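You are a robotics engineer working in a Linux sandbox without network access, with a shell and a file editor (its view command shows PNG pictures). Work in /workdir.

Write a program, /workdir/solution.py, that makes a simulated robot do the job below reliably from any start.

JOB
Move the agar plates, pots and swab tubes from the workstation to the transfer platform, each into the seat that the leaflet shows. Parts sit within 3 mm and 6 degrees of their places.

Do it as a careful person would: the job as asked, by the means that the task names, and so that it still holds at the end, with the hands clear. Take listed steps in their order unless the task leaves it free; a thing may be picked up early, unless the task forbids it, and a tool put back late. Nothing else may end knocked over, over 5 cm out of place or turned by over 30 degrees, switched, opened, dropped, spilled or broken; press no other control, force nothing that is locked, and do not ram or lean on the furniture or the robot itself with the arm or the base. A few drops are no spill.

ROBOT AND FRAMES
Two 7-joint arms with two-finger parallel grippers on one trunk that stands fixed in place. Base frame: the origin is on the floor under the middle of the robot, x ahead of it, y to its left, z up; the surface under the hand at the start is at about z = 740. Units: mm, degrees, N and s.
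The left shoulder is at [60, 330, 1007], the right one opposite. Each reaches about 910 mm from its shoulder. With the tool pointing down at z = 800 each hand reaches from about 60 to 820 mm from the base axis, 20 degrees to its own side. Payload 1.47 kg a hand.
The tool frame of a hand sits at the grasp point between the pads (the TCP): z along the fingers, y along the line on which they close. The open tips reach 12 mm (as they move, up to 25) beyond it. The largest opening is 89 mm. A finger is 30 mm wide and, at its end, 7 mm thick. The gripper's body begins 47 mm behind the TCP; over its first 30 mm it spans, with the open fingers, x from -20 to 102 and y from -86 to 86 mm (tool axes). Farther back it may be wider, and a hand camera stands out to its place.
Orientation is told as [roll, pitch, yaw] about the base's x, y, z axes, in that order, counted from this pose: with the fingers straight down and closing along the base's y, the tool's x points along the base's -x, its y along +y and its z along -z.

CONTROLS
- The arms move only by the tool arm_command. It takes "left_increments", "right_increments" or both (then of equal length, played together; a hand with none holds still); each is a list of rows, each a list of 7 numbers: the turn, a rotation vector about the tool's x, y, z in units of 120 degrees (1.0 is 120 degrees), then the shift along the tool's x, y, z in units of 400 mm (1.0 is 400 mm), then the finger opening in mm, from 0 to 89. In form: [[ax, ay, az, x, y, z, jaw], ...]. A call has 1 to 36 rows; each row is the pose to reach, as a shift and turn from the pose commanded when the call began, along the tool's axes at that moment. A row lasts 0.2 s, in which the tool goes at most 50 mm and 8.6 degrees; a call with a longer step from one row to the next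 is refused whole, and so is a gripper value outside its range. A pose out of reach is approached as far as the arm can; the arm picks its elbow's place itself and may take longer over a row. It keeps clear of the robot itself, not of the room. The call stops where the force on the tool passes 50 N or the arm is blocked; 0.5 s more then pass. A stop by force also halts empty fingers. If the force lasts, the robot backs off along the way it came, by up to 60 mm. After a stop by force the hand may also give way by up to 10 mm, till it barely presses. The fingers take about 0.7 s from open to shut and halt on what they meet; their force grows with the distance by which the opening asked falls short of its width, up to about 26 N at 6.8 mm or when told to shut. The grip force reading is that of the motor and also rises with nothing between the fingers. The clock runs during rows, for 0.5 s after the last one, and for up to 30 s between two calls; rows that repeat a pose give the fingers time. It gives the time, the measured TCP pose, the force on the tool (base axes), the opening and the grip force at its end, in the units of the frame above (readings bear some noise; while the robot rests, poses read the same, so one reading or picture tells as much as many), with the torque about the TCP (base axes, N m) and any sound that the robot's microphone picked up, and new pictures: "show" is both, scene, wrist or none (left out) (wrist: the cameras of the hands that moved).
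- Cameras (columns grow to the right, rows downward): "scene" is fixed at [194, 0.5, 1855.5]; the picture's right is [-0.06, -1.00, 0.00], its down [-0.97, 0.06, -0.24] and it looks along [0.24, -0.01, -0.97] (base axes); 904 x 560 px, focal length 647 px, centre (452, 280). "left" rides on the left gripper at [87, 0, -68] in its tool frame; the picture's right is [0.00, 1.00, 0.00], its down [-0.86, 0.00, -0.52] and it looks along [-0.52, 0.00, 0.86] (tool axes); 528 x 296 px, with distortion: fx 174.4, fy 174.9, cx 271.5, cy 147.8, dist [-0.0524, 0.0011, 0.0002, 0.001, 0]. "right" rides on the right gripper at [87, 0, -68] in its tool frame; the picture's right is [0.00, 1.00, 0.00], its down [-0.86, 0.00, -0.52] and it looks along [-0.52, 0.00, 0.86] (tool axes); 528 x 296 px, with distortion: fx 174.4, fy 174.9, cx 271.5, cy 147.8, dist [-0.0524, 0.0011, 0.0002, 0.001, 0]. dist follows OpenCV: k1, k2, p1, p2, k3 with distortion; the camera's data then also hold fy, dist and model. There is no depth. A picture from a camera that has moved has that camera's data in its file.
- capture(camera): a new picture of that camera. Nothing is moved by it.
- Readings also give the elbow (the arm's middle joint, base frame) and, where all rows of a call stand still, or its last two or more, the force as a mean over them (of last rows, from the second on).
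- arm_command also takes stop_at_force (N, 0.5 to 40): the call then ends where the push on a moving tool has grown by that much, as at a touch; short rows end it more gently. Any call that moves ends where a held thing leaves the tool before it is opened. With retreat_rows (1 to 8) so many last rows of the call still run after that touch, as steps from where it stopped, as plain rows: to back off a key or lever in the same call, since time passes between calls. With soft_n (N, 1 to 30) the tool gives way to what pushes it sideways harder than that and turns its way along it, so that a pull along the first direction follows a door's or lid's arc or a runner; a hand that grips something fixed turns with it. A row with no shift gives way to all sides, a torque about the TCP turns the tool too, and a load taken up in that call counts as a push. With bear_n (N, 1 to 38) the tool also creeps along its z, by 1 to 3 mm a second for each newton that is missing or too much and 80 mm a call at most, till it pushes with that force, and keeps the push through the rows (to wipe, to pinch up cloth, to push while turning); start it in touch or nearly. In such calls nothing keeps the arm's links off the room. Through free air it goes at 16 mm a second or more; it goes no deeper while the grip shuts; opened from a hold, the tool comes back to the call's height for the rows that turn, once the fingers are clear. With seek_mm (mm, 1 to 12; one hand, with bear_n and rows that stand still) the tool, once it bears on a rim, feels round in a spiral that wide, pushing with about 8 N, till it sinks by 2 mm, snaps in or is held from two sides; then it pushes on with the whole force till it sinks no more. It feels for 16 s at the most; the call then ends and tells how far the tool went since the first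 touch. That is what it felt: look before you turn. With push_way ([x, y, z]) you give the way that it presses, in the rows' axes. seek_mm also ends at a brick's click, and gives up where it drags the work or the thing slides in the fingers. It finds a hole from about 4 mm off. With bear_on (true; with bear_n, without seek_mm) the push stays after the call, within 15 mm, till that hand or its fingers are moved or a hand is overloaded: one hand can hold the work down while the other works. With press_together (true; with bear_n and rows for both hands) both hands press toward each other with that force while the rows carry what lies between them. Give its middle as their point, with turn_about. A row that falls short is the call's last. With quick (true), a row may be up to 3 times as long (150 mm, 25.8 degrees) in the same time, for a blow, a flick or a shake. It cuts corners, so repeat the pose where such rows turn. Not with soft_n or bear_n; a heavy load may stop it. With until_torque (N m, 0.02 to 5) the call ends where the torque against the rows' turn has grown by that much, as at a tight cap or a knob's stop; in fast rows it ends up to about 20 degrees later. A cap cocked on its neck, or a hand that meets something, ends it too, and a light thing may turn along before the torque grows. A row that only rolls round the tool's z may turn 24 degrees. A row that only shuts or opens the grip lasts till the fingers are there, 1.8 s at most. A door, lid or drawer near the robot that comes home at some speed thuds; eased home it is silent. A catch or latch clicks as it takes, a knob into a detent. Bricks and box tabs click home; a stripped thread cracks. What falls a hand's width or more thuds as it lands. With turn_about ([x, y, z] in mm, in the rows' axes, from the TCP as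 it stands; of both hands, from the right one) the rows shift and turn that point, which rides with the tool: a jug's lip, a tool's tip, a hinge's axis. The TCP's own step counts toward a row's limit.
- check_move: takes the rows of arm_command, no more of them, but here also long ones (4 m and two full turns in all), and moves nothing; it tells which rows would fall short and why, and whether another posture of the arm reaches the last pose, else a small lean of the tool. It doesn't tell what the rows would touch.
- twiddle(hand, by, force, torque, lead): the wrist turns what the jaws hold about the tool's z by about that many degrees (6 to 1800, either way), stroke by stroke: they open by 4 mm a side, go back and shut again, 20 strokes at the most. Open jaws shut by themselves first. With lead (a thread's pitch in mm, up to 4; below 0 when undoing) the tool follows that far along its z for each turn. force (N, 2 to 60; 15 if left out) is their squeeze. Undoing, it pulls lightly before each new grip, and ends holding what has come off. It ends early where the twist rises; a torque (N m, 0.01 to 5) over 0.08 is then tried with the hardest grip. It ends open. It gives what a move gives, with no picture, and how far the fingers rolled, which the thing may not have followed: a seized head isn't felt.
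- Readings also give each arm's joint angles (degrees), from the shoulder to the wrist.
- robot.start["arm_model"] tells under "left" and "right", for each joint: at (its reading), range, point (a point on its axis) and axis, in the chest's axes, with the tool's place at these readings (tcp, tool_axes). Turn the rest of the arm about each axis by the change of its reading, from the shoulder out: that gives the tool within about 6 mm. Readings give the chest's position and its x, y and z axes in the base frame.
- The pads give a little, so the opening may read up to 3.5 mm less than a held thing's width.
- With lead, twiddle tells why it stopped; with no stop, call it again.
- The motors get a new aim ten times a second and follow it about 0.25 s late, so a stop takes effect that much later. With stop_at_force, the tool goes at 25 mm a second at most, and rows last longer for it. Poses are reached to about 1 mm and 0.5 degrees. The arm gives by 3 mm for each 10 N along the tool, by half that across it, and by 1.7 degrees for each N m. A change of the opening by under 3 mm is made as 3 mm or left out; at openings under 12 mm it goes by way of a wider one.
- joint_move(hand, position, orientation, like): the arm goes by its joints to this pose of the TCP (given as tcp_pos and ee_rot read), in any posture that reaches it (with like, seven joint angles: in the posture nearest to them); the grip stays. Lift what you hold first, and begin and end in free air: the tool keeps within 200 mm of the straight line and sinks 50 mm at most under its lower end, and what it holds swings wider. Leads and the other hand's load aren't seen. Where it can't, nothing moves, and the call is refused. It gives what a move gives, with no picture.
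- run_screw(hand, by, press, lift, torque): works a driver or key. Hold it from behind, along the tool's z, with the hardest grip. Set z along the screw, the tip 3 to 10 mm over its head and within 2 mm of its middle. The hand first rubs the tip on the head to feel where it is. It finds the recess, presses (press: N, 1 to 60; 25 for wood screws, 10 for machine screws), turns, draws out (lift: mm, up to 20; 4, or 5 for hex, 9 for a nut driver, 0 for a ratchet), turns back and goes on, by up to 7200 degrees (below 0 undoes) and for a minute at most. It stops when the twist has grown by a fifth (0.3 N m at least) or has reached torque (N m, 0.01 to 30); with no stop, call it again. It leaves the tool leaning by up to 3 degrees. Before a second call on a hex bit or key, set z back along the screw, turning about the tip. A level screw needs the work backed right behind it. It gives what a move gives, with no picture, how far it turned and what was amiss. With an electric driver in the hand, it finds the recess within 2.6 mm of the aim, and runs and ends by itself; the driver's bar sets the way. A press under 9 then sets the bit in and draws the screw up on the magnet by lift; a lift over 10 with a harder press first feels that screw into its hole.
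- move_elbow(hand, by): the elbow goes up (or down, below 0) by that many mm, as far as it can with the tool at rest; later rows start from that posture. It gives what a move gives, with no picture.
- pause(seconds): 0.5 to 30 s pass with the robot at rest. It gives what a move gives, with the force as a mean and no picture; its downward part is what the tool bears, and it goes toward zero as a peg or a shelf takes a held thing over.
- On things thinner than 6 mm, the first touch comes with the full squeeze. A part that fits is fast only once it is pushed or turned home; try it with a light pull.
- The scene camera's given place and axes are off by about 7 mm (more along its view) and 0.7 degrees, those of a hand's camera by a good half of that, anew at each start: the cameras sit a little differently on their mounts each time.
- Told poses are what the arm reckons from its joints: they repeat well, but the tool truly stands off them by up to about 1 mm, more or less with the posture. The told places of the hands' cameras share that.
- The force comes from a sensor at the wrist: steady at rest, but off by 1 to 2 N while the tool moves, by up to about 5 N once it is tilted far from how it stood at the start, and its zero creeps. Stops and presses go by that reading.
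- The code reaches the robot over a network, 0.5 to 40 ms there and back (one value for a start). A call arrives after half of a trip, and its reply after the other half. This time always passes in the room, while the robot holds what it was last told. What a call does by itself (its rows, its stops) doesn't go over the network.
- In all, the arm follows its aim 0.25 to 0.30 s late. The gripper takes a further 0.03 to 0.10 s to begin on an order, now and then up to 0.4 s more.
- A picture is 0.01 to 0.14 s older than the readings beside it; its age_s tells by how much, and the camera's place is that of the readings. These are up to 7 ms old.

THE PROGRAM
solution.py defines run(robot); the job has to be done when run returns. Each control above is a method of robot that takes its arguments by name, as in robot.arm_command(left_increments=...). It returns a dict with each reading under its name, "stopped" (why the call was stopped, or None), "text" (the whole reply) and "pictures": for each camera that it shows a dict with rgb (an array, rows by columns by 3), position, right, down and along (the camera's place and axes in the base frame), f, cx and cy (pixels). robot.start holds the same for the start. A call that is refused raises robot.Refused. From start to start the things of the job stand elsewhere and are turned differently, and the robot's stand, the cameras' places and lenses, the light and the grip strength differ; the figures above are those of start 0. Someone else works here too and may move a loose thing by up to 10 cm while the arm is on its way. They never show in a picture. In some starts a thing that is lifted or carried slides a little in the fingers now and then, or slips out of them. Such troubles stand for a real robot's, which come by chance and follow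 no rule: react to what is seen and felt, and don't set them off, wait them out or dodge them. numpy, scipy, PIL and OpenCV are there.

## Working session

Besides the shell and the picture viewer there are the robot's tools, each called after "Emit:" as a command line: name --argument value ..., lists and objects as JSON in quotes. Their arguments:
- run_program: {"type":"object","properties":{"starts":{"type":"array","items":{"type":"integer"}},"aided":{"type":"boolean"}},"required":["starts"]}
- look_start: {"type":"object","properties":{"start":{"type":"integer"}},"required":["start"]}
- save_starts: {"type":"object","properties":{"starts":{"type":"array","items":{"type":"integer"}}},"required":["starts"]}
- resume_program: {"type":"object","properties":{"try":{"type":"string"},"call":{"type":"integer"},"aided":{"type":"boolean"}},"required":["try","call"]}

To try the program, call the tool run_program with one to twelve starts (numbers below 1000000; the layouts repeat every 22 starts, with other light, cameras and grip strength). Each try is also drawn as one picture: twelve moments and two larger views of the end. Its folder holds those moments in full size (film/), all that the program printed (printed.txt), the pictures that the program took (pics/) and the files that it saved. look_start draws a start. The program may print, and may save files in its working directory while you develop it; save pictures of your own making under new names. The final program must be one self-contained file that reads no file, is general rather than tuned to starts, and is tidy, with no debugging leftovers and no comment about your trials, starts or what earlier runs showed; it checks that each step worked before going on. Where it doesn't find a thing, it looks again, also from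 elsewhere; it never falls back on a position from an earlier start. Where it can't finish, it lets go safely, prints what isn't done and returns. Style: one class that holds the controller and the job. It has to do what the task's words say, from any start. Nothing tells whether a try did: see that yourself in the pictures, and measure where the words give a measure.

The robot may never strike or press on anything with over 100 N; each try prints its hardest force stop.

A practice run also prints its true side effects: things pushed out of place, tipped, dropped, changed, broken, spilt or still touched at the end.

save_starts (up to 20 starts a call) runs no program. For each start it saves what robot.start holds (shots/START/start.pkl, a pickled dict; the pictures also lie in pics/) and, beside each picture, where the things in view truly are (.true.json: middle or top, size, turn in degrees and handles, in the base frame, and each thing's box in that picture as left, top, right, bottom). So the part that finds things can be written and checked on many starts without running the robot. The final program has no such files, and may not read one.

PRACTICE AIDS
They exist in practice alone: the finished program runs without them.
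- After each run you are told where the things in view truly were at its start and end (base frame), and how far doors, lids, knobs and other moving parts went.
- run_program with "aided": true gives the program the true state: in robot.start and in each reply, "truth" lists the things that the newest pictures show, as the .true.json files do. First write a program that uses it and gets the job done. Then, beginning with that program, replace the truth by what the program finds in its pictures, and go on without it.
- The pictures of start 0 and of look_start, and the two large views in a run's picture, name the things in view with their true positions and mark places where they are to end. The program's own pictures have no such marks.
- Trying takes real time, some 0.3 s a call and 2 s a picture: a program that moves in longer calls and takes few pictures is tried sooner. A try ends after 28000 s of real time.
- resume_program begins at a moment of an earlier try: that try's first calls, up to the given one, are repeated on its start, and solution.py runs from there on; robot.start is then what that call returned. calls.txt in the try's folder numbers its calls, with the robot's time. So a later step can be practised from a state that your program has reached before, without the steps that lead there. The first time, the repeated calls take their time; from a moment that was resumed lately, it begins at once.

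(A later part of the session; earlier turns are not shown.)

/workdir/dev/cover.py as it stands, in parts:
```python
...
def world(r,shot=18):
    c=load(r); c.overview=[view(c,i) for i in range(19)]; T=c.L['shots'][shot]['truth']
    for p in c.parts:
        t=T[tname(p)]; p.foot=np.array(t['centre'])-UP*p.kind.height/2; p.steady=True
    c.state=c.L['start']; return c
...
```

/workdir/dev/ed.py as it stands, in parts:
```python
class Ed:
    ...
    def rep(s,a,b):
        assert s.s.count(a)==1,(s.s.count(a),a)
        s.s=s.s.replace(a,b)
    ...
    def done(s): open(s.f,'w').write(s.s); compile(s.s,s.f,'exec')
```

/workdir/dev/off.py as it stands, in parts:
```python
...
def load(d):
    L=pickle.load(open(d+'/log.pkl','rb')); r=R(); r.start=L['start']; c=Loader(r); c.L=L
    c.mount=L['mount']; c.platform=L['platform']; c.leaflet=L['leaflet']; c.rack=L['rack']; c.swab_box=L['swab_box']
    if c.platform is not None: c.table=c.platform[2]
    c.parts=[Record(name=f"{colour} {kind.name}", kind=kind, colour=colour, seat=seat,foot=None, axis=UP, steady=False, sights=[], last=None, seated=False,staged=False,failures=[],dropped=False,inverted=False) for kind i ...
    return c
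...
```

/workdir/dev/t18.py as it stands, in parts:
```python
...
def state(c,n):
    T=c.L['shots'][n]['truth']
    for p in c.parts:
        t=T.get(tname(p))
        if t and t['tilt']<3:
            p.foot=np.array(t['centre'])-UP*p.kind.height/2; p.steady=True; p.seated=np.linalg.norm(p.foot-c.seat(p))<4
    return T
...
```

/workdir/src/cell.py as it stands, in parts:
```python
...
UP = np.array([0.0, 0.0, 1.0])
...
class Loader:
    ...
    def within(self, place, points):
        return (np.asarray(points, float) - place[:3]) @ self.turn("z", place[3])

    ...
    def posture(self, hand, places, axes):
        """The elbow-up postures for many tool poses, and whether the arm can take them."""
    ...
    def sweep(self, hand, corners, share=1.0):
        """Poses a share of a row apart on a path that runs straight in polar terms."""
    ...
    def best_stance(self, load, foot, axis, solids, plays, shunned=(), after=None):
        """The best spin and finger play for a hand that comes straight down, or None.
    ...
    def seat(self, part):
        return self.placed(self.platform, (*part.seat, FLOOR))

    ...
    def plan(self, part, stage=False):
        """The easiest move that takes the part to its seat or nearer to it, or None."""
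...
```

```bash
cd /workdir; sed -n 1415,1840p src/cell.py
```

```text
                break
        self.overview = views

    def search(self, part):
        """Look for a part round where it last was, then under the deck and all over the bench."""
        lookouts = []
        if part.last is not None:
            hand = min(HANDS, key=lambda h: np.linalg.norm(self.arms[h].shoulder - part.last))
            target = np.r_[part.last[:2], self.table]
            lookouts += [(hand, (target, 210, lean, heading))
                         for lean, heading in ((15, 180), (0, 280), (0, 80), (0, 325))]
        lookouts += [(self.seater, where) for where in self.deck_lookouts()]
        for second, hand in product((False, True), HANDS):
            lookouts += [(hand, where) for where in self.bench_lookouts(hand, second)]
        views = []
        for hand, where in lookouts:
            views += self.looks(hand, [where])
            if views and self.sits(views[-1], part):
                return
            found = self.find(part, views)
            if found:
                centre = found.foot + found.axis * self.middle(part.kind.mark)
                hand = min(HANDS, key=lambda h: np.linalg.norm(self.arms[h].shoulder - centre))
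                views += self.looks(hand, [(centre, 110, lean, heading)
                                           for lean, heading in ((0, 300), (15, 180), (0, 60))])
                found = self.find(part, views)
            if found:
                self.adopt(part, found)
                return
        raise Impasse(f"the {part.name} was not found")

    # ---------------------------------------------------------------- planning

    def hold(self, hand, part, lean, grip, rim):
        """How a part sits in the hand at this lean to its axis, with the tips above a rim."""
        (height, width), lying = grip, part.axis[2] < 0.7 and part.kind is not PLATE
        tip = self.fingertip(width)
        axis = self.turn("y", -lean) @ -UP
        slant = np.radians(lean - 90 * np.sign(lean) * lying)
        sink = width / 2 - 2 if lying else height - rim
        contact = (tip - 12) * UP
        if 12 * np.cos(slant) + 15 * abs(np.sin(slant)) > sink:
            side = -1 if slant < 0 else 1
            back = min(15, 0.35 * sink / max(abs(np.tan(slant)), 1e-6))
            contact = ([-15 * side, 0, tip]
                       + self.turn("y", -np.degrees(slant)) @ [side * back, 0, -sink])
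        return Record(hand=hand, part=part, style=(hand, lean, grip), height=height, width=width,
                      frame=self.attitude(lean, 0), axis=axis, foot=contact - height * axis)

    def hold_by_ends(self, hand, part, side, offset):
        """How a lying part sits in the hand with a finger on each end, off their middles."""
        width, frame = part.kind.height, self.turn("x", 90 * side) @ TOOL_DOWN
        contact = np.array([offset, 0, self.fingertip(width) - min(part.kind.bore - 3, 12)])
        axis = UP @ frame
        return Record(hand=hand, part=part, style=(hand, side, offset), height=width / 2,
                      width=width, frame=frame, axis=axis, foot=contact - width / 2 * axis)

    def stance(self, load, foot, axis, spin):
        """The tool's pose that has the load in the given pose, spun about its axis."""
        axes = self.frame_along(axis) @ self.turn("z", spin) @ load.frame
        return foot - axes @ load.foot, axes

    def best_stance(self, load, foot, axis, solids, plays, shunned=(), after=None):
        """The best spin and finger play for a hand that comes straight down, or None.

        It stays away from shunned spins, and near the last joint's angle in a stance before it.
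        """
        for play in plays:
            best = self.best_spin(load, foot, axis, solids, play, shunned, after)
            if best:
                return best
        return None

    def best_spin(self, load, foot, axis, solids, play, shunned, after):
        hand, width = load.hand, load.width
        spins = np.degrees(np.arctan2(axis[1], axis[0])) + np.arange(0, 360, 10)
        places, axes = map(np.array, zip(*(self.stance(load, foot, axis, spin) for spin in spins)))
        arm = self.posture(hand, places, axes)
        roll = np.abs(arm.joints[:, 6])
        ease = (np.minimum(arm.slack, 30) / 10 - arm.twist / 25 - np.maximum(arm.flex - 105, 0) / 8
                - np.maximum(roll - 120, 0) / 12 - np.maximum(290 - arm.span, 0) / 15)
        if after is not None:
            ease -= np.abs(arm.joints[:, 6] - after) / 40
        for spin in shunned:
            ease -= 4 * (np.abs((spins - spin + 180) % 360 - 180) < 35)
        shut, wide = self.hand_balls(width), self.hand_balls(min(width + play, WIDE_OPEN))
        balls = np.vstack([shut[0], wide[0]]), np.r_[shut[1], wide[1]]
        best = None
        upright = (np.abs(axes[:, 2, 1]) < 0.4) & (axes[:, 2, 2] < 0)
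        for i in sorted(np.flatnonzero(arm.ok & upright), key=lambda i: -ease[i]):
            if best and ease[i] + 8 <= best.merit:
                break
            if self.clearance(hand, places[[i]], axes[[i]], balls, solids, 2) < 0.8:
                continue
            column = places[i] + np.outer([6, 20, 45, 90], UP)
            gap = self.clearance(hand, column, axes[[i] * 4], balls, solids, 8)
            if gap > 3 and (best is None or ease[i] + gap > best.merit):
                best = Record(merit=ease[i] + gap, spin=spins[i], play=play, place=places[i],
                              axes=axes[i], roll=arm.joints[i, 6])
        return best

    def seat(self, part):
        return self.placed(self.platform, (*part.seat, FLOOR))

    def bare(self, spot):
        """Whether the survey showed plain table round a spot."""
        points = np.vstack([spot + RING * radius for radius in (15, 30, 45, 60)])
        for view in self.overview:
            pixels = self.project(view, points)
            if self.shown(view, pixels).all() and np.linalg.norm(view.place - spot) < 520:
                colours = self.sample(view.image, pixels)
                if np.abs(colours / np.median(colours, axis=0) - 1).max() < 0.3:
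                    return True
        return False

    def staging_spots(self, part):
        """Free spots on the table in reach of both arms, the roomiest first."""
        solids = self.obstacles(but=[part.name])[1:]
        spots = np.array([(x, y, self.table) for x, y in STAGING])
        room = np.min([self.distance(solid, spots + 3 * UP) for solid in solids], axis=0)
        merit = np.minimum(room, 110) - 0.1 * np.linalg.norm(spots[:, :2] - [450, -30], axis=1)
        return [spots[i] for i in np.argsort(-merit) if room[i] > 55 and self.bare(spots[i])][:3]

    def beds(self, part, spots):
        """Other poses of the part, lying on these spots, from which it can be stood up."""
        kind, seat = part.kind, self.seat(part)
        solids = self.obstacles([part.name], self.parking(self.other(self.seater)))
        for spot, swing in product(spots, (60, 100, -100, -60)):
            axis = self.turn("yz", [90, self.bearing(self.seater, spot) + swing]) @ UP
            foot = spot + kind.radius * UP - axis * kind.height / 2
            lain = Record(kind=kind, foot=foot, axis=axis)
            for lean in LYING_LEANS if np.linalg.norm(foot - part.foot) > 20 else ():
                load = self.hold(self.seater, lain, lean, kind.grips[0], 6)
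                if self.best_stance(load, foot, axis, solids, (9,)) and (
                        kind is not TUBE or self.best_stance(load, seat, UP, solids, (8,))):
                    yield foot, axis
                    break

    def moves(self, part, stage):
        """The moves to consider for a part, best first, each as a hold and the goal's pose."""
        kind, lying, spots = part.kind, part.axis[2] < 0.7, self.staging_spots(part)
        leans = LYING_LEANS if lying else LEANS
        rim = 4 if part.steady and self.support(part.foot) < self.table + FLOOR - 1 else 6
        ready = kind is TUBE or (part.steady and not part.inverted and not lying)
        direct = [(self.hold(self.seater, part, lean, kind.grips[0], 6), self.seat(part), UP)
                  for lean in leans if ready and not stage]
        gentle = sum(lean <= kind.lean or lying for lean in leans)
        yield from direct[:gentle]
        if part.inverted and part.steady and not stage:
            for hand, spot, azimuth in product(HANDS, spots, range(0, 360, 45)):
                yield (self.hold(hand, part, leans[-1], kind.grips[0], rim),
                       spot + FLIP_HEIGHT * UP, self.turn("yz", [FLIP, azimuth]) @ UP)
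        if kind is not TUBE and (stage or not ready or not part.staged):
            for lean, hand, spot in product(leans, HANDS, spots):
                yield self.hold(hand, part, lean, kind.grips[0], rim), spot, UP
        yield from direct[gentle:]
        if lying or (kind is TUBE and not part.steady):
            holds = [self.hold(hand, part, lean, grip, rim)
                     for lean, grip, hand in product(SHIFTING_LEANS, kind.grips, HANDS)]
            holds += [self.hold_by_ends(hand, part, side, offset)
                      for offset, hand, side in product((0, 10, -10), HANDS, (1, -1)) if lying]
            for load, bed in product(holds, self.beds(part, spots[:2])):
                yield load, *bed

    def way_out(self, load, pick, solids):
        """The level shift that draws a part from under the deck's edge, or None if none does."""
        part, under = load.part, self.block(self.platform, LEG_ROOM)
        points = self.cylinder(part.foot, part.axis, part.kind.radius,
                               np.linspace(0, part.kind.height, 7))
        along, balls = self.unit(part.axis * [1, 1, 0]), self.hand_balls(load.width)
        for way, length in product([along, -along, *RING[::4]], range(0, 100, 10)):
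            path = pick.place + np.linspace(0, way * length, 6)
            if self.distance(under, points + way * length).min() > 4 and self.clearance(
                    load.hand, path, np.array([pick.axes] * len(path)), balls, solids, 2) > 0:
                return way * length
        return None

    def best_pick(self, load, solids):
        """The best stance for taking a part where it is, unlike those that have failed; or None."""
        part = load.part
        shunned = [spin for style, place, spin in part.failures
                   if style == load.style and np.linalg.norm(place - part.foot) < 15]
        pick = len(shunned) < 2 and self.best_stance(load, part.foot, part.axis, solids, (18, 9),
                                                     shunned)
        if pick:
            pick.out = self.way_out(load, pick, solids)
        return pick if pick and pick.out is not None else None

    def plan(self, part, stage=False):
        """The easiest move that takes the part to its seat or nearer to it, or None."""
        picks = {}
        for load, foot, axis in self.moves(part, stage):
            hand, key = load.hand, (load.style, *load.foot)
            solids = self.obstacles([part.name], self.parking(self.other(hand)))
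            if key not in picks:
                picks[key] = self.best_pick(load, solids)
            pick = picks[key]
            put = pick and self.best_stance(load, foot, axis, solids, (8,), after=pick.roll)
            if not put:
                continue
            ends = (self.polar(hand, pick.place + pick.out + 36 * UP, pick.axes),
                    self.polar(hand, put.place + 45 * UP, put.axes))
            if self.route(hand, *ends, self.hand_balls(load.width, load), solids, load):
                return Record(load=load, pick=pick, foot=foot, axis=axis,
                              seats=np.array_equal(foot, self.seat(part)))
        return None

    # ---------------------------------------------------------------- picking and placing

    def sight(self, hand, part):
        """Look at the part that is to be taken. Tells whether the plan for it still holds."""
        foot, axis, rest = part.foot, part.axis, (part.steady, part.inverted)
        view = self.look(hand)
        if not self.follow(view, part):
            self.lose(part, foot)
            raise Setback(f"the {part.name} is not where it was")
        return (not self.follow_others(view, part) and (part.steady, part.inverted) == rest
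                and np.linalg.norm(part.foot - foot) < 8 and self.angle(part.axis, axis) < 15)

    def grasp_pose(self, load, axes):
        """The pose for taking the part as it now lies, with the tool's axes nearest to these."""
        part = load.part
        spun = self.frame_along(part.axis).T @ axes @ load.frame.T
        spin = np.degrees(np.arctan2(spun[1, 0] - spun[0, 1], spun[0, 0] + spun[1, 1]))
        return self.stance(load, part.foot, part.axis, spin)

    def pick(self, load, stance):
        """Take the part. Tells whether it was taken, which it is not if things have moved.

        For a lying tube the fingertips go down until they all but touch what it lies on.
        """
        hand, part, width, axes = load.hand, load.part, load.width, stance.axes
        self.travel(hand, stance.place + 85 * UP, axes, min(width + stance.play, WIDE_OPEN))
        for height in (36, -1.5 if part.kind is TUBE and part.axis[2] < 0.7 else 0):
            if not self.sight(hand, part):
                return False
            place, axes = self.grasp_pose(load, axes)
            if self.lower(hand, place + height * UP, axes) and self.pose(hand)[0][2] > place[2]:
                self.slide(hand, np.r_[self.pose(hand)[0][:2], place[2] + 85])
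                raise Setback(f"the fingers met something beside the {part.name}")
        self.set_jaw(hand, 0)
        if abs(self.state[hand + "_width"] - width + 1) > 3.5:
            self.set_jaw(hand, width + stance.play)
            self.slide(hand, place + 85 * UP, step=15)
            raise Setback(f"the fingers did not close on the {part.name}")
        place, axes = self.pose(hand)
        contact = (part.foot + part.axis * load.height - place) @ axes * [1, 0, 1]
        load.foot = contact - load.axis * load.height
        self.load, part.seated = load, False
        if stance.out.any():
            self.slide(hand, place + stance.out + 2 * UP, step=8, stop_at_force=8)
        self.slide(hand, self.pose(hand)[0] + 36 * UP, step=12)
        return True

    def insert(self, place, axes, depth):
        """Lower the load to a pose in a bore of this depth. Tells whether it went in.

        A hand that stops short has met the rim, unless the load has slid in the fingers.
        """
        hand, part = self.load.hand, self.load.part
        press = dict(bear_n=5, push_way=(-UP @ axes).tolist())

        def short():
            return self.pose(hand)[0][2] - place[2]

        def entered():
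            return short() < max(1.8, depth - 4) or self.in_seat(self.look(hand), part)

        for spiral in (5, 8, 12):
            if not self.lower(hand, place - 7 * UP, axes):
                return False
            if short() < 1.8 or not depth:
                return short() < 20
            if entered():
                self.slide(hand, self.pose(hand)[0], settle=8, **press)
                return True
            self.slide(hand, self.pose(hand)[0], seek_mm=spiral, **press)
            if entered():
                return True
            self.slide(hand, self.pose(hand)[0] + 10 * UP, step=10)
        return False

    def put(self, foot, axis):
        """Carry the load to a pose, lower it there by feel and let go.

        A plate that is being turned over is let go just above the table, past its tipping point.
        """
        load = self.load
        hand, part = load.hand, load.part
        solids = self.obstacles(other_hand=self.parking(self.other(hand)))
        stance = self.best_stance(load, foot, axis, solids, (14, 8),
                                  after=self.state[hand + "_joint angles"][6])
        if stance is None:
            raise Setback(f"there is no room to set the {part.name} down")
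        in_bore = np.array_equal(foot, self.seat(part)) or (
            part.kind is TUBE and axis[2] > 0.7 and foot[2] > self.table + 1)
        depth = part.kind.depth if in_bore else 0
        place, axes = stance.place, stance.axes
        self.travel(hand, place + (depth + 24) * UP, axes)
        if axis[2] < -0.2:
            self.lower(hand, place, axes)
            self.release(stance.play)
            part.dropped = True
            return
        if not self.insert(place, axes, depth):
            raise Setback(f"the {part.name} did not go down where it should")
        self.release(stance.play)
        part.foot, part.axis, part.steady = foot, axis, True

    def release(self, play):
        load, self.load = self.load, None
        place = self.pose(load.hand)[0]
        self.lose(load.part, place)
        self.set_jaw(load.hand, load.width + play)
        self.slide(load.hand, place + 45 * UP, step=15, settle=1)

    def put_back(self):
        """Free the hand after a setback: set the load aside, back or else down where it is."""
        hand, part = self.load.hand, self.load.part
        spots, back = self.staging_spots(part), [(part.foot, part.axis)]
        if part.kind is not TUBE:
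            poses = [(spot, UP) for spot in spots] + back
        else:
            racked = part.steady and part.axis[2] > 0.7
            poses = (back if racked else []) + list(self.beds(part, spots)) + back
        for foot, axis in poses:
            if self.load:
                self.attempt(self.put, foot, axis)
        if self.load:
            place, axes = self.pose(hand)
            self.attempt(self.lower, hand, np.r_[place[:2], self.table], axes)
        if self.load:
            self.attempt(self.release, 12)

    # ---------------------------------------------------------------- the job

    @staticmethod
    def attempt(step, *arguments):
        """Take a step. Gives the setback if there is one."""
        try:
            step(*arguments)
        except Setback as setback:
            print(f"Setback: {setback}.")
            return setback
        return None

    def plan_around(self, part):
        """A move that takes a neighbour out of the part's way, or None."""
        loose = [other for other in self.parts if other is not part and other.foot is not None
                 and not other.seated and np.linalg.norm(other.foot - part.foot) < 200]
        loose.sort(key=lambda other: np.linalg.norm(other.foot - part.foot))
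        return next(filter(None, (self.plan(other, stage=True) for other in loose)), None)

    def advance(self, part):
        """Make one move that brings the part to its seat or nearer to it."""
        if part.foot is None:
            self.search(part)
            if part.seated:
                return
        move = self.plan(part) or self.plan_around(part)
        if move is None:
            self.lose(part, part.foot)
            raise Impasse(f"no way to take the {part.name} was found")
        hand, part = move.load.hand, move.load.part
        start = part.foot
        try:
            if not self.pick(move.load, move.pick):
                return
            self.put(move.foot, move.axis)
        except Setback:
            part.failures.append((move.load.style, start, move.pick.spin))
            if not (self.load or part.steady or part.foot is None):
                self.lose(part, start)
            raise
        part.staged = not move.seats
        if part.foot is not None:
            view = self.look(hand)
            if not (self.sits(view, part) if move.seats else self.follow(view, part)):
                self.lose(part, move.foot)

    def load_part(self, part):
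        impasses = 0
        for _ in range(MOVES_PER_PART):
            if part.seated or impasses == IMPASSES_PER_PART:
                return
            impasses += isinstance(self.attempt(self.advance, part), Impasse)
            if self.load:
                self.put_back()

    def inspect(self):
        """Look over the platform; a seated part that is no longer seen in its seat is lost."""
        doubtful = [part for part in self.parts if part.seated]
        for x, y, lean, heading in ((20, 0, 0, 325), (40, -80, 0, 270), (40, 80, 0, 90),
                                    (20, 0, 15, 180), (40, -80, 0, 90)):
            if doubtful:
                target = self.placed(self.platform, (x, y, FLOOR))
                for view in self.looks(self.seater, [(target, 150, lean, heading)]):
                    doubtful = [part for part in doubtful if not self.sits(view, part)]
        for part in doubtful:
            self.lose(part, part.foot)

    def run(self):
        try:
            self.survey()
            for _ in range(ROUNDS):
                for part in self.parts:
                    self.load_part(part)
                self.inspect()
                if all(part.seated for part in self.parts):
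                    break
        except Setback as setback:
            print(f"Stopped: {setback}.")
        for hand in HANDS:
            self.attempt(self.park, hand)
        missing = [part.name for part in self.parts if not part.seated]
        if missing or not self.parts:
            print("Not done: not in their seats are " + (", ".join(missing) or "all parts") + ".")
        else:
            print("Done: all parts are in their seats.")


def run(robot):
    Loader(robot).run()
```

```bash
cd /workdir; cat dev/t29.py; cat dev/devrun.py; cat dev/exp3.py; cat dev/exp5.py; cat dev/rep.sh; cat dev/wrap.sh; ls runs | tail -40
```

```text
from cover import *
import glob,cell_v3
class L(Loader):
    def route(s,*a):
        s.last=super().route(*a); return s.last
def cost(c,hand,cs):
    pl,ax=c.sweep(hand,[cs[0],*cs]); j=c.posture(hand,pl,ax).joints
    return len(pl),round((np.abs(np.diff(j[:,[0,4,6]],axis=0))@[0.3,1,0.25]+0.2).sum()/12,1)
for r in sys.argv[1].split(','):
    c=world('/workdir/runs/'+r); c.__class__=L; print(r,c.platform.round())
    for p in c.parts:
        if p.kind is not PLATE:
            t=time.time(); m=c.plan(p); t=time.time()-t
            if m and m.seats and c.within(c.platform,p.foot)[0]>40:
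                pts=[c.within(c.platform,c.sweep('right',[q,q])[0][0]).round().astype(int).tolist() for q in c.last[1:-1]]
                print('  ',p.name[:9],m.load.style[1],pts,cost(c,'right',c.last),'%.1fs'%t)
        p.foot=c.seat(p); p.seated=True
import sys,time,pickle,traceback,numpy as np
import cell
np.set_printoptions(suppress=True,linewidth=200)
from cell import *
CAP=1300
class Proxy:
    def __init__(s,r,log): s.r=r; s.start=r.start; s.Refused=r.Refused; s.log=log; s.n=0; s.truth={}; s.pic=None; s.caps=0
    def __getattr__(s,name):
        f=getattr(s.r,name)
        def g(**k):
            s.n+=1
            if s.n==CAP: raise RuntimeError('call cap')
            try: o=f(**k)
            except s.Refused as e:
                s.log(f'REFUSED {name} {str(e)[:300]}'); raise
            for t in o.get('truth') or []: s.truth[t['name']]=t
            if name=='capture':
                s.caps+=1
                if s.truth and not o.get('truth'): s.log('no truth',s.caps,list(o.keys())[-4:])
            if name=='capture': s.pic=o['pictures'][k['camera']]
            if o.get('stopped') and 'stop_at_force' not in k and 'sank' not in o['stopped']: s.log(f'STOPPED {name} {o["stopped"]}')
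            return o
        return g
def tname(p): return p.name if p.kind is PLATE else f'{p.colour}-capped {p.kind.name}'
class Dev(Loader):
    swiv=0; elb=999; jm=0
    def __init__(s,robot):
        s.f=open('dev.txt','w'); s.shots=[]; s.t0=time.process_time()
        super().__init__(Proxy(robot,s.log))
    def log(s,*a):
        print(f'[{s.robot.n} {s.state["clock"]:.0f}s cpu{time.process_time()-s.t0:.0f}]',*a,file=s.f,flush=True)
    def look(s,hand):
        v=super().look(hand); v.n=len(s.shots)
        s.shots.append(dict(h=hand,pic=s.robot.pic,st={k:x for k,x in s.state.items() if k not in('pictures','truth','text','arm_model')},truth=dict(s.robot.truth),load=s.load and (s.load.part.name,s.load.foot,s.load.axis),call=s.robot.n))
        return v
    def err(s,p,foot=None,axis=None):
        t=s.robot.truth.get(tname(p))
        if foot is None: foot,axis=p.foot,p.axis
        if foot is None: return f'{p.name}: MISSING'
        c=foot+axis*p.kind.height/2
        if not t: return f'{p.name}: {c.round(1)} tilt {s.angle(axis,UP):.0f}'
        return f'{p.name}: err {(c-t["centre"]).round(1)} tilt {s.angle(axis,UP):.0f}/{t["tilt"]} {"steady" if p.steady else "ASKEW"}{" INV" if p.inverted else ""} n{len(p.sights)}'
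    def reach(s,hand,place,axes,width=None):
        try: super().reach(hand,place,axes,width)
        except Setback as e:
            if 'slipped' not in str(e): s.log('REACH FAIL',hand,s.polar(hand,place,axes).round(),s.polar_now(hand).round(),np.round(s.state[hand+'_joint angles']),e)
            raise
    def command(s,control,**a):
        l=s.load
        try:
            super().command(control,**a)
            for h in HANDS:
                s.swiv=max(s.swiv,abs(s.state[h+'_joint angles'][2]))
            if s.platform is not None: s.elb=min(s.elb,s.state['right_elbow'][1]-s.platform[1])
        except Setback as e:
            if l and not s.load: s.log('SLIP',l.part.name,'from',np.round(s.p0),'at',s.pose(l.hand)[0].round(),'t %.1f'%(s.state['clock']-s.t1),s.state['stopped'] and s.state['stopped'][:16])
            raise
    def set_jaw(s,hand,width):
        super().set_jaw(hand,width); s.p0=s.pose(hand)[0]; s.t1=s.state['clock']
    def straighten(s,hand):
        q=np.round(s.state[hand+'_joint angles']); n=s.robot.n; t=s.state['clock']; p=s.pose(hand)[0]; super().straighten(hand)
        if s.robot.n>n: s.jm+=1; s.log('   straighten',hand,q,np.round(s.state[hand+'_joint angles']),'t %.1f'%(s.state['clock']-t),(s.pose(hand)[0]-p).round(),'LOADED' if s.load and s.load.hand==hand else '')
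    def calibrate(s,hand,views,settled):
        ok=super().calibrate(hand,views,settled); s.log('calib',hand,len(views),ok,s.platform.round(1),s.mount[hand].round(2),s.agree); return ok
    def align(s,views,*a):
        f=super().align(views,*a); s.agree=round(f.share,2); return f
    def read_plan(s,views):
        p=super().read_plan(views); s.log('plan',len(views),p and [q.colour for q in p]); return p
    def save(s):
        st={k:v for k,v in s.robot.start.items()}
        pickle.dump(dict(start=st,shots=s.shots,mount=s.mount,platform=s.platform,leaflet=s.leaflet,rack=s.rack,swab_box=s.swab_box),open('log.pkl','wb'))
    def survey(s):
        super().survey()
        s.log('leaflet',s.leaflet.round(1),'rack',s.rack is not None and s.rack.round(1),'box',s.swab_box and (s.swab_box.centre.round(),s.swab_box.half.round()))
        for p in s.parts: s.log('  ',s.err(p))
    def plan(s,part,*a,**k):
        m=super().plan(part,*a,**k)
        s.log('PLAN',part.name,part.foot.round(),m and (m.load.style,'spin %.0f merit %.1f play %d'%(m.pick.spin,m.pick.merit,m.pick.play),'seat' if m.seats else m.foot.round())); return m
    def sight(s,hand,part):
        try: r=super().sight(hand,part)
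        finally: s.log('  sight',len(s.shots)-1,s.err(part))
        return r
    def rel(s,tag):
        l=s.load
        if not s.robot.truth: return
        s.robot.capture(camera=l.hand); t=s.robot.truth[tname(l.part)]; p,R=s.pose(l.hand)
        d=(np.array(t['centre'])-p)@R-(l.foot+l.axis*l.part.kind.height/2)
        s.log('  ',tag,'rel(tool)',d.round(1),'tilt',t['tilt'],'SLID' if np.linalg.norm(d)>2.5 or t['tilt']>2 else '')
    def insert(s,place,axes,depth):
        s.rel('over'); n=s.robot.n; r=super().insert(place,axes,depth)
        s.log('   insert',r,(s.pose(s.load.hand)[0]-place).round(1),'calls',s.robot.n-n); return r
    def slide(s,hand,place,*a,**k):
        if 'bear_n' in k: s.log('   SEEK' if 'seek_mm' in k else '   PRESS')
        return super().slide(hand,place,*a,**k)
    def sits(s,view,part):
        r=super().sits(view,part)
        if not r and sys._getframe(1).f_code.co_name=='advance': s.log('   NOT SITTING',view.n,part.name)
        return r
    def follow_others(s,view,target):
        old=[p.foot for p in s.parts]; r=super().follow_others(view,target)
        for p,o in zip(s.parts,old):
            if p.foot is not o: s.log('   OTHER MOVED',view.n,o.round(),s.err(p))
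        return r
    def search(s,part):
        try: super().search(part)
        finally: s.log('  SEARCHED',len(s.shots)-1,s.err(part),s.robot.truth.get(tname(part),{}).get('centre'))
    def inspect(s):
        super().inspect(); s.log('inspect',[p.name for p in s.parts if not p.seated])
    def advance(s,part):
        try: super().advance(part)
        except Setback as e: s.log('SETBACK',e); raise
    def attempt(s,step,*a):
        try: step(*a)
        except Setback as e:
            if step!=s.advance: s.log('SETBACK2',e)
            return e
    def result(s):
        s.robot.capture(camera='scene'); out=[]
        for p in s.parts:
            t=s.robot.truth.get(tname(p))
            if t:
                e=np.array(t['centre'])-s.seat(p)-UP*p.kind.height/2
                out.append(f"{p.colour[:3]}{e.round().astype(int).tolist()}t{t['tilt']}"+('' if p.seated else '!'))
        s.log('RESULT',' '.join(out)); s.log('STATS swivel %.0f elbow %.0f jm %d'%(s.swiv,s.elb,s.jm))
def run(robot):
    d=Dev(robot)
    try:
        d.run(); d.result()
    except Exception: d.log(traceback.format_exc()[-600:])
    d.save()
from devrun import *
import json,os
CFG=json.load(open('/workdir/dev/cfg.json'))
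class X(Dev):
    rng=np.random.default_rng(); armed=None
    def reach(s,hand,place,axes,width=None):
        l=s.load; s.armed=None
        if l and l.hand==hand and getattr(l.part,'forced',0)<CFG.get('n',1) and s.rng.random()<CFG['p'][KINDS.index(l.part.kind)]: s.armed=l
        try: super().reach(hand,place,axes,width)
        finally: s.armed=None
    def play(s,hand,places,axes,settle=0,**o):
        l=s.armed
        if l and len(places)>4 and s.rng.random()<0.45:
            k=int(s.rng.integers(2,min(len(places),35))); l.part.forced=getattr(l.part,'forced',0)+1
            rows=s.rows(hand,s.pose(hand),places[:k+1],axes[:k+1])
            for r in rows[-3:]: r[6]=l.width+7
            s.state=s.robot.arm_command(**{hand+'_increments':rows}); s.jaw[hand]=l.width+7
            s.load=None; l.part.dropped=True; s.lose(l.part,s.pose(hand)[0]); s.armed=None
            s.log('FORCED DROP',l.part.name,k,len(places),places[k].round())
            raise Setback('dropped')
        return super().play(hand,places,axes,settle,**o)
    def load_part(s,p):
        if p.colour in CFG.get('invert',[]) and p.kind is PLATE and not p.dropped:
            for _ in range(4):
                p.inverted=True; s.pale=lambda *a: True
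                for _ in range(3):
                    s.attempt(s.advance,p)
                    if s.load: s.put_back()
                    if p.foot is None: break
                del s.pale; s.attempt(s.search,p)
                if s.robot.truth[tname(p)]['tilt']>90: break
        super().load_part(p)
    def attempt(s,step,*a):
        try: step(*a)
        except Setback as e:
            if step!=s.advance: s.log('SETBACK2',e)
            return e
def run(robot):
    d=X(robot)
    try: d.run(); d.result()
    except Exception: d.log(traceback.format_exc())
    d.save()
import devrun
from devrun import *
import json
devrun.CAP=2300
CFG=json.load(open('/workdir/dev/cfg.json'))
ROUTES=dict(D=[(172,285,90),(-150,285,95),(-150,-95,98),(87,-95,110)],A=[(172,285,100),(-130,130,120),(-130,-95,120),(87,-95,120)],B=[(172,285,150),(87,-95,150)],C=[(172,285,110),(-15,150,98),(-15,-135,98)])
class X(Dev):
    rng=np.random.default_rng()
    def straighten(s,hand): Loader.straighten(s,hand)
    def rel(s,tag): pass
    def drop(s,p):
        p.seated=False; p.failures=[]; m=s.plan(p)
        if not m or not s.pick(m.load,m.pick): return False
        l=s.load
        name=s.rng.choice(list(CFG['routes'])); pts=np.array(ROUTES[name],float); seg=np.linalg.norm(np.diff(pts,axis=0),axis=1); cum=np.r_[0,np.cumsum(seg)]
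        for _ in range(30):
            d=s.rng.uniform(0,cum[-1]); i=np.searchsorted(cum,d)-1; way=(pts[i+1]-pts[i])/seg[i]; at=pts[i]+way*(d-cum[i]); moving=s.rng.random()<0.65
            so=s.obstacles(other_hand=s.parking('left')); st=s.best_stance(l,s.placed(s.platform,at),UP,so,(9,))
            if not st: continue
            places=st.place+np.outer(np.arange(-3,2)*42*moving,way); axes=np.array([st.axes]*5)
            if s.clearance('right',places,axes,s.hand_balls(l.width+9,l),so)>6: break
        else: return False
        s.travel('right',places[0],st.axes)
        rows=s.rows('right',s.pose('right'),places[1:],axes[1:])
        for r in rows[2:]: r[6]=l.width+9
        s.state=s.robot.arm_command(right_increments=rows); s.jaw['right']=l.width+9
        s.load=None; p.dropped=True; s.lose(p,s.pose('right')[0]); s.case=f'{name} {at.round().astype(int).tolist()} mv{int(moving)}'
        return True
    def adopt(s,p,f):
        super().adopt(p,f)
        if s.first is None: s.first=s.within(s.platform,[p.foot,p.foot+p.axis*p.kind.height]).round().astype(int).tolist()
    first=None
    def go(s):
        s.survey()
        for p in s.parts: s.load_part(p)
        for p in s.parts[:6:-1]:
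            while p.seated and s.robot.n<1500:
                n=s.robot.n
                try:
                    if not s.drop(p): s.log('CASE skipped'); s.first=0
                    else: s.first=None
                except Setback as e: s.log('CASE setback',e); s.first=0
                if s.load: s.put_back()
                s.load_part(p)
                if s.first!=0: s.log('CASE',s.case,'->',s.first,'OK' if p.seated else 'LOST',p.colour,s.robot.n-n)
def run(robot):
    d=X(robot)
    try: d.go()
    except Exception: d.log(traceback.format_exc()[-500:])
    d.save()
#!/bin/bash
# usage: rep.sh NNN
for d in /workdir/runs/$1_*; do echo "== $(basename $d)"; grep -E "FORCED|SLIP|STATS|no truth|INV|SETBACK|SLID|SEEK|PRESS|NOT SIT|OTHER|SEARCHED|STOPPED|REFUSED|FAIL|MISSING|RESULT|Error|File|None|False|inspect \['" $d/dev.txt | sed 's/ cpu[0-9]*//' | cut -c1-${2:-190} | head -${3:-30}; done
#!/bin/bash
printf "import sys\nsys.path.insert(0,'/workdir/src'); sys.path.insert(0,'/workdir/dev')\nfrom $1 import run\n" > /workdir/solution.py
024_start77
024_start78
024_start79
024_start80
024_start81
024_start82
025_start83
025_start84
025_start85
025_start86
025_start87
025_start88
026_start85
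026_start89
026_start90
026_start91
027_start100
027_start101
027_start102
027_start103
027_start92
027_start93
027_start94
027_start95
027_start96
027_start97
027_start98
027_start99
028_start103
028_start92
028_start95
028_start96
028_start98
028_start99
029_start104
029_start105
029_start106
029_start107
029_start95
029_start98
```

```bash
cd /workdir; cat dev/st2.py; cat dev/off.py; cat dev/ed.py; python dev/st2.py '02*' 2>&1 | tail -70
```

```text
import glob,re,collections,sys
n=0; tot=collections.Counter(); carry=collections.Counter(); starts=0
for d in sorted(sum((glob.glob('/workdir/runs/'+g) for g in sys.argv[1].split(',')),[])):
    try: L=[l for l in open(d+'/dev.txt') if 'straighten' not in l]
    except: continue
    if not any('PLAN' in l for l in L): continue
    n+=1; out=[]
    for i,l in enumerate(L):
        if re.search(r"PLAN \w+ swab tube \[[^]]* 79\d\.\]",l) or 'CASE' in l: break
        m=re.search(r'SLIP (\w+) ([a-z ]+) from \[(.*?)\] at \[(.*?)\] t ([\d.]+)',l)
        if m:
            s=next((x for x in L[i:] if 'SEARCHED' in x),'')
            t=re.search(r'tilt \d+/(\d+)',s); at=[int(float(v)) for v in m[4].split()]
            w=re.findall(r'\[([-\d., ]+)\]\s*$',s); 
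            dist=''
            if w:
                w=[float(v) for v in w[0].split(',')]; dist='%d'%(((w[0]-at[0])**2+(w[1]-at[1])**2)**.5)
            out.append(f"{m[2][:4]}@{m[5]}s z{at[2]} "+('MISSING' if 'MISSING' in s else f't{t[1] if t else "?"} d{dist}')); tot[m[2]]+=1
    starts+=bool(out)
    if out: print(d.split('/')[-1].replace('_start',':'),' | '.join(out))
print(n,starts,dict(tot))
import sys,pickle,numpy as np,time
sys.path.insert(0,'/workdir/src'); sys.path.insert(0,'/workdir/dev')
import os,importlib
globals().update({k:v for k,v in vars(importlib.import_module(os.environ.get("CELL","cell"))).items() if k[0]!="_"})
from devrun import tname
np.set_printoptions(suppress=True,linewidth=160)
class R:
    Refused=KeyError
    def capture(s,camera): return {'pictures':{camera:s.pic}}
def load(d):
    L=pickle.load(open(d+'/log.pkl','rb')); r=R(); r.start=L['start']; c=Loader(r); c.L=L
    c.mount=L['mount']; c.platform=L['platform']; c.leaflet=L['leaflet']; c.rack=L['rack']; c.swab_box=L['swab_box']
    if c.platform is not None: c.table=c.platform[2]
    c.parts=[Record(name=f"{colour} {kind.name}", kind=kind, colour=colour, seat=seat,foot=None, axis=UP, steady=False, sights=[], last=None, seated=False,staged=False,failures=[],dropped=False,inverted=False) for kind in KINDS for colour,seat in zip(kind.colours[::-1],kind.seats[::-1])]
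    return c
def view(c,i):
    s=c.L['shots'][i]; c.robot.pic=s['pic']; c.state=s['st']; v=c.look(s['h']); v.n=i; v.truth=s['truth']; return v
def err(c,p,T):
    t=T.get(tname(p))
    if p.foot is None: return f'{p.name}: MISSING'
    m=p.foot+p.axis*p.kind.height/2
    return f'{p.name}: err {(m-t["centre"]).round(1)} tilt {c.angle(p.axis,UP):.0f}/{t["tilt"]} {"steady" if p.steady else "ASKEW"} {[b.n for b in p.sights]}'
class Ed:
    def __init__(s,f='/workdir/src/cell.py'): s.f=f; s.s=open(f).read()
    def rep(s,a,b):
        assert s.s.count(a)==1,(s.s.count(a),a)
        s.s=s.s.replace(a,b)
    def between(s,a,b,new):
        assert s.s.count(a)==1,(s.s.count(a),a)
        i=s.s.index(a); j=s.s.index(b,i)
        s.s=s.s[:i]+new+s.s[j:]
    def done(s): open(s.f,'w').write(s.s); compile(s.s,s.f,'exec')
020:45 agar@8.6s z799 t0 d1 | pot@3.7s z901 t86 d233 | pot@3.3s z970 t0 d19
020:46 swab@8.8s z937 t89 d55 | swab@8.0s z936 t87 d200
020:50 agar@1.6s z803 t0 d3
020:60 agar@6.4s z861 t180 d100
020:61 agar@6.7s z824 t0 d81 | agar@4.3s z849 t180 d121
020:62 agar@9.2s z802 t180 d102 | agar@11.7s z824 t0 d23 | pot@1.7s z852 t86 d25
021:66 agar@6.8s z789 t0 d46
021:69 swab@7.3s z927 t89 d65 | swab@6.8s z906 t89 d214
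021:70 agar@4.5s z847 t0 d1 | agar@3.4s z867 t0 d70 | agar@3.3s z841 t0 d4 | pot@3.0s z852 t0 d124
022:66 agar@8.2s z943 t180 d1 | swab@4.3s z903 t89 d30
022:69 agar@8.3s z793 MISSING | pot@6.6s z845 t86 d12
022:73 agar@3.9s z881 t0 d80
024:75 pot@3.0s z898 t86 d46
025:83 agar@3.2s z848 t? d
025:86 agar@3.5s z839 t? d | pot@4.0s z889 t? d | swab@5.8s z938 t? d | swab@14.3s z803 t? d
025:87 pot@6.9s z1046 t? d | pot@7.2s z844 t? d
026:90 agar@7.0s z791 MISSING
027:101 agar@1.5s z806 t0 d5 | pot@6.2s z911 t92 d59 | pot@14.0s z814 t86 d5
027:94 agar@7.5s z864 t0 d113
028:103 pot@6.1s z904 t86 d130 | pot@10.0s z844 t0 d10 | swab@7.2s z921 t89 d33 | swab@6.6s z915 t89 d202
028:95 pot@9.0s z872 t86 d27 | pot@4.0s z845 t86 d26 | pot@3.6s z913 t86 d91 | pot@8.0s z844 t86 d46
028:99 agar@6.4s z789 t0 d2 | pot@3.3s z852 t86 d23 | swab@7.7s z917 t89 d43
029:104 agar@2.5s z822 MISSING | swab@6.9s z919 t89 d48
029:105 agar@4.2s z854 t0 d65 | agar@4.7s z892 t180 d142 | swab@7.9s z919 MISSING
029:106 swab@10.6s z924 t89 d148
029:95 pot@12.5s z894 t86 d191 | swab@8.6s z926 t89 d28
029:98 agar@3.8s z856 t0 d79 | pot@4.3s z903 MISSING
71 27 {'agar plate': 24, 'pot': 20, 'swab tube': 14}
```

```bash
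cd /workdir/dev; cat cover.py; cat > /tmp/e.py <<'E'
from ed import *
e=Ed()
e.rep("""        stance = self.best_stance(load, foot, axis, solids, (14, 8),
                                  after=self.state[hand + "_joint angles"][6])
""","""        stance = self.best_stance(load, foot + 2 * UP * (abs(axis[2]) < 0.2), axis, solids, (14, 8),
                                  after=self.state[hand + "_joint angles"][6])
""")
e.done()
E
PYTHONPATH=. python /tmp/e.py; cp ../src/cell.py cell_v6.py
cat > t36.py <<'E'
from cover import *
import glob
class L(Loader):
    def route(s,*a):
        s.last=super().route(*a); return s.last
def cost(c,hand,cs):
    pl,ax=c.sweep(hand,[cs[0],*cs]); j=c.posture(hand,pl,ax).joints
    return len(pl),round((np.abs(np.diff(j[:,[0,4,6]],axis=0))@[0.3,1,0.25]+0.2).sum()/12,1)
for r in sys.argv[1].split(','):
    c=world('/workdir/runs/'+r); c.__class__=L; print(r,c.platform.round())
    for p in c.parts:
        t=time.time(); m=c.plan(p); t=time.time()-t
        if m:
            h=m.load.hand
            def f(q):
                pl,ax=c.sweep(h,[q,q]); return c.within(c.platform,pl[0]+ax[0]@m.load.foot).round().astype(int).tolist()
            print('  ',p.name[:9],h[0],m.load.style[1],'seat' if m.seats else 'STAGE',[f(q) for q in c.last],cost(c,h,c.last),'%.1fs'%t)
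        p.foot=c.seat(p); p.seated=True
E
python t36.py 026_start89,026_start90,029_start98,029_start105
```

```text
import sys; sys.path.insert(0,'/workdir/dev')
from off import *
def world(r,shot=18):
    c=load(r); c.overview=[view(c,i) for i in range(19)]; T=c.L['shots'][shot]['truth']
    for p in c.parts:
        t=T[tname(p)]; p.foot=np.array(t['centre'])-UP*p.kind.height/2; p.steady=True
    c.state=c.L['start']; return c
def show(m): return m and (m.load.hand[0],m.load.style[1:],'spin %.0f merit %.1f play %d'%(m.pick.spin,m.pick.merit,m.pick.play),'seat' if m.seats else (m.foot.round().tolist(),m.axis.round(2).tolist()))
026_start89 [ 556. -234.  740.    0.]
   purple ag r 0 seat [[57, 335, 42], [57, 335, 120], [0, -117, 120], [0, -117, 97]] (17, np.float64(1.3)) 0.3s
   yellow ag l 15 STAGE [[227, 437, 40], [227, 437, 120], [-176, 145, 120], [-176, 145, 45]] (19, np.float64(1.6)) 0.4s
   red agar  r 0 seat [[-1, 203, 41], [-1, 203, 95], [0, 39, 97], [0, 39, 97]] (9, np.float64(0.6)) 0.6s
   brown aga r 25 seat [[65, 466, 42], [65, 466, 75], [0, 117, 97], [0, 117, 97]] (13, np.float64(3.1)) 0.3s
   blue pot r 0 seat [[-31, 294, 42], [-31, 294, 75], [87, 0, 117], [87, 0, 97]] (11, np.float64(0.9)) 0.3s
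   orange po l 0 STAGE [[200, 546, 36], [200, 546, 75], [-176, 145, 75], [-176, 145, 45]] (19, np.float64(1.6)) 0.4s
   green pot r 0 seat [[160, 47, 36], [121, 39, 235], [-150, 47, 98], [-150, 126, 98], [87, 126, 235], [87, 126, 97]] (27, np.float64(1.3)) 1.3s
   green swa r 15 seat [[174, 284, 42], [174, 284, 62], [-163, 267, 83], [-170, -134, 100], [87, -135, 117], [87, -135, 97]] (31, np.float64(2.6)) 0.7s
   black swa r 25 seat [[174, 329, 42], [174, 329, 62], [-172, 276, 87], [-182, -95, 104], [87, -95, 117], [87, -95, 97]] (30, np.float64(2.3)) 0.8s
   pink swab r 15 seat [[174, 239, 42], [174, 239, 62], [-163, 223, 83], [-169, -60, 100], [87, -55, 117], [87, -55, 97]] (27, np.float64(2.3)) 0.5s
026_start90 [ 556. -134.  740.    0.]
   purple ag l 0 STAGE [[131, 408, 42], [131, 408, 95], [-176, 74, 95], [-176, 74, 45]] (18, np.float64(1.5)) 0.3s
   yellow ag r 15 seat [[10, 388, 42], [10, 388, 95], [0, -39, 97], [0, -39, 97]] (16, np.float64(1.2)) 0.3s
   red agar  l 15 STAGE [[265, 376, 36], [265, 376, 120], [-176, 74, 120], [-176, 74, 45]] (21, np.float64(1.9)) 0.5s
   brown aga r 0 seat [[9, 230, 42], [9, 230, 75], [0, 117, 97], [0, 117, 97]] (6, np.float64(0.3)) 0.2s
   blue pot l 0 STAGE [[9, 529, 36], [9, 529, 75], [-176, 74, 75], [-176, 74, 45]] (16, np.float64(1.7)) 0.3s
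   orange po r 0 seat [[-144, 223, 36], [-144, 223, 95], [73, 93, 97], [87, 63, 97]] (11, np.float64(0.9)) 0.3s
   green pot r 15 seat [[-116, 415, 20], [-84, 394, 55], [69, 156, 97], [87, 126, 97]] (12, np.float64(1.0)) 0.8s
   green swa r 35 seat [[173, 284, 42], [173, 284, 62], [-186, 256, 92], [-192, -121, 109], [87, -135, 117], [87, -135, 97]] (31, np.float64(8.5)) 0.9s
   black swa r 35 seat [[173, 329, 42], [173, 329, 62], [-178, 267, 92], [-194, -93, 109], [87, -95, 117], [87, -95, 97]] (30, np.float64(7.0)) 0.5s
   pink swab r 25 seat [[173, 239, 42], [173, 239, 62], [-172, 212, 87], [-180, -66, 104], [87, -55, 117], [87, -55, 97]] (26, np.float64(2.4)) 0.6s
029_start98 [ 607. -234.  740.    0.]
   purple ag r 0 seat [[-142, 199, 36], [-142, 199, 75], [0, -117, 97], [0, -117, 97]] (12, np.float64(1.2)) 0.2s
   yellow ag r 15 seat [[-91, 488, 39], [-91, 488, 120], [0, -39, 120], [0, -39, 97]] (19, np.float64(1.8)) 0.4s
   red agar  l 0 STAGE [[45, 569, 36], [45, 569, 120], [-196, 265, 120], [-196, 265, 45]] (17, np.float64(1.3)) 0.4s
   brown aga r 0 seat [[-193, 81, 36], [-193, 81, 55], [0, 117, 97], [0, 117, 97]] (8, np.float64(0.4)) 0.3s
   blue pot r 15 seat [[65, 270, 41], [65, 270, 41], [-148, 271, 68], [-147, 0, 98], [87, 0, 117], [87, 0, 97]] (23, np.float64(1.7)) 0.7s
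   orange po r 15 seat [[154, 73, 35], [154, 73, 95], [-147, 73, 96], [-147, 63, 97], [78, 96, 97], [87, 63, 97]] (19, np.float64(1.2)) 0.8s
   green pot r 15 seat [[1, 391, 41], [1, 391, 41], [75, 159, 97], [87, 126, 97]] (10, np.float64(1.1)) 0.2s
   green swa r 25 seat [[173, 284, 41], [173, 284, 61], [-176, 263, 87], [-181, -127, 104], [87, -135, 117], [87, -135, 97]] (30, np.float64(3.3)) 0.7s
   black swa r 35 seat [[174, 329, 41], [174, 329, 61], [-185, 274, 92], [-192, -79, 109], [87, -95, 117], [87, -95, 97]] (30, np.float64(6.5)) 0.6s
   pink swab r 25 seat [[173, 239, 41], [173, 239, 61], [-176, 218, 87], [-182, -56, 104], [87, -55, 117], [87, -55, 97]] (26, np.float64(2.4)) 0.6s
029_start105 [ 556. -234.  740.    0.]
   purple ag r 0 seat [[-179, 129, 36], [-179, 129, 75], [0, -117, 97], [0, -117, 97]] (12, np.float64(1.2)) 0.2s
   yellow ag r 15 seat [[-110, 528, 36], [-78, 507, 120], [0, -39, 120], [0, -39, 97]] (21, np.float64(2.1)) 0.5s
   red agar  l 15 STAGE [[228, 548, 36], [228, 548, 120], [-205, 235, 120], [-205, 235, 45]] (21, np.float64(2.9)) 0.8s
   brown aga r 0 seat [[-61, 391, 42], [-61, 391, 42], [0, 117, 97], [0, 117, 97]] (11, np.float64(0.9)) 0.2s
   blue pot r 0 seat [[80, 264, 42], [80, 264, 42], [-150, 264, 68], [-150, 0, 98], [87, 0, 117], [87, 0, 97]] (23, np.float64(1.7)) 0.3s
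   orange po r 25 seat [[241, 232, 36], [204, 216, 155], [-171, 213, 103], [-176, 53, 103], [87, 63, 155], [87, 63, 97]] (27, np.float64(2.5)) 0.9s
   green pot r 15 seat [[75, 370, 42], [75, 370, 42], [-148, 302, 61], [-147, 127, 89], [75, 156, 97], [87, 126, 97]] (20, np.float64(2.0)) 0.3s
   green swa r 15 seat [[174, 283, 42], [174, 283, 62], [-163, 267, 83], [-170, -134, 100], [87, -135, 117], [87, -135, 97]] (31, np.float64(2.6)) 0.7s
   black swa r 25 seat [[174, 328, 42], [174, 328, 62], [-172, 277, 87], [-182, -95, 104], [87, -95, 117], [87, -95, 97]] (30, np.float64(2.3)) 0.7s
   pink swab r 15 seat [[174, 238, 42], [174, 238, 62], [-163, 222, 83], [-169, -60, 100], [87, -55, 117], [87, -55, 97]] (27, np.float64(2.3)) 0.6s
```

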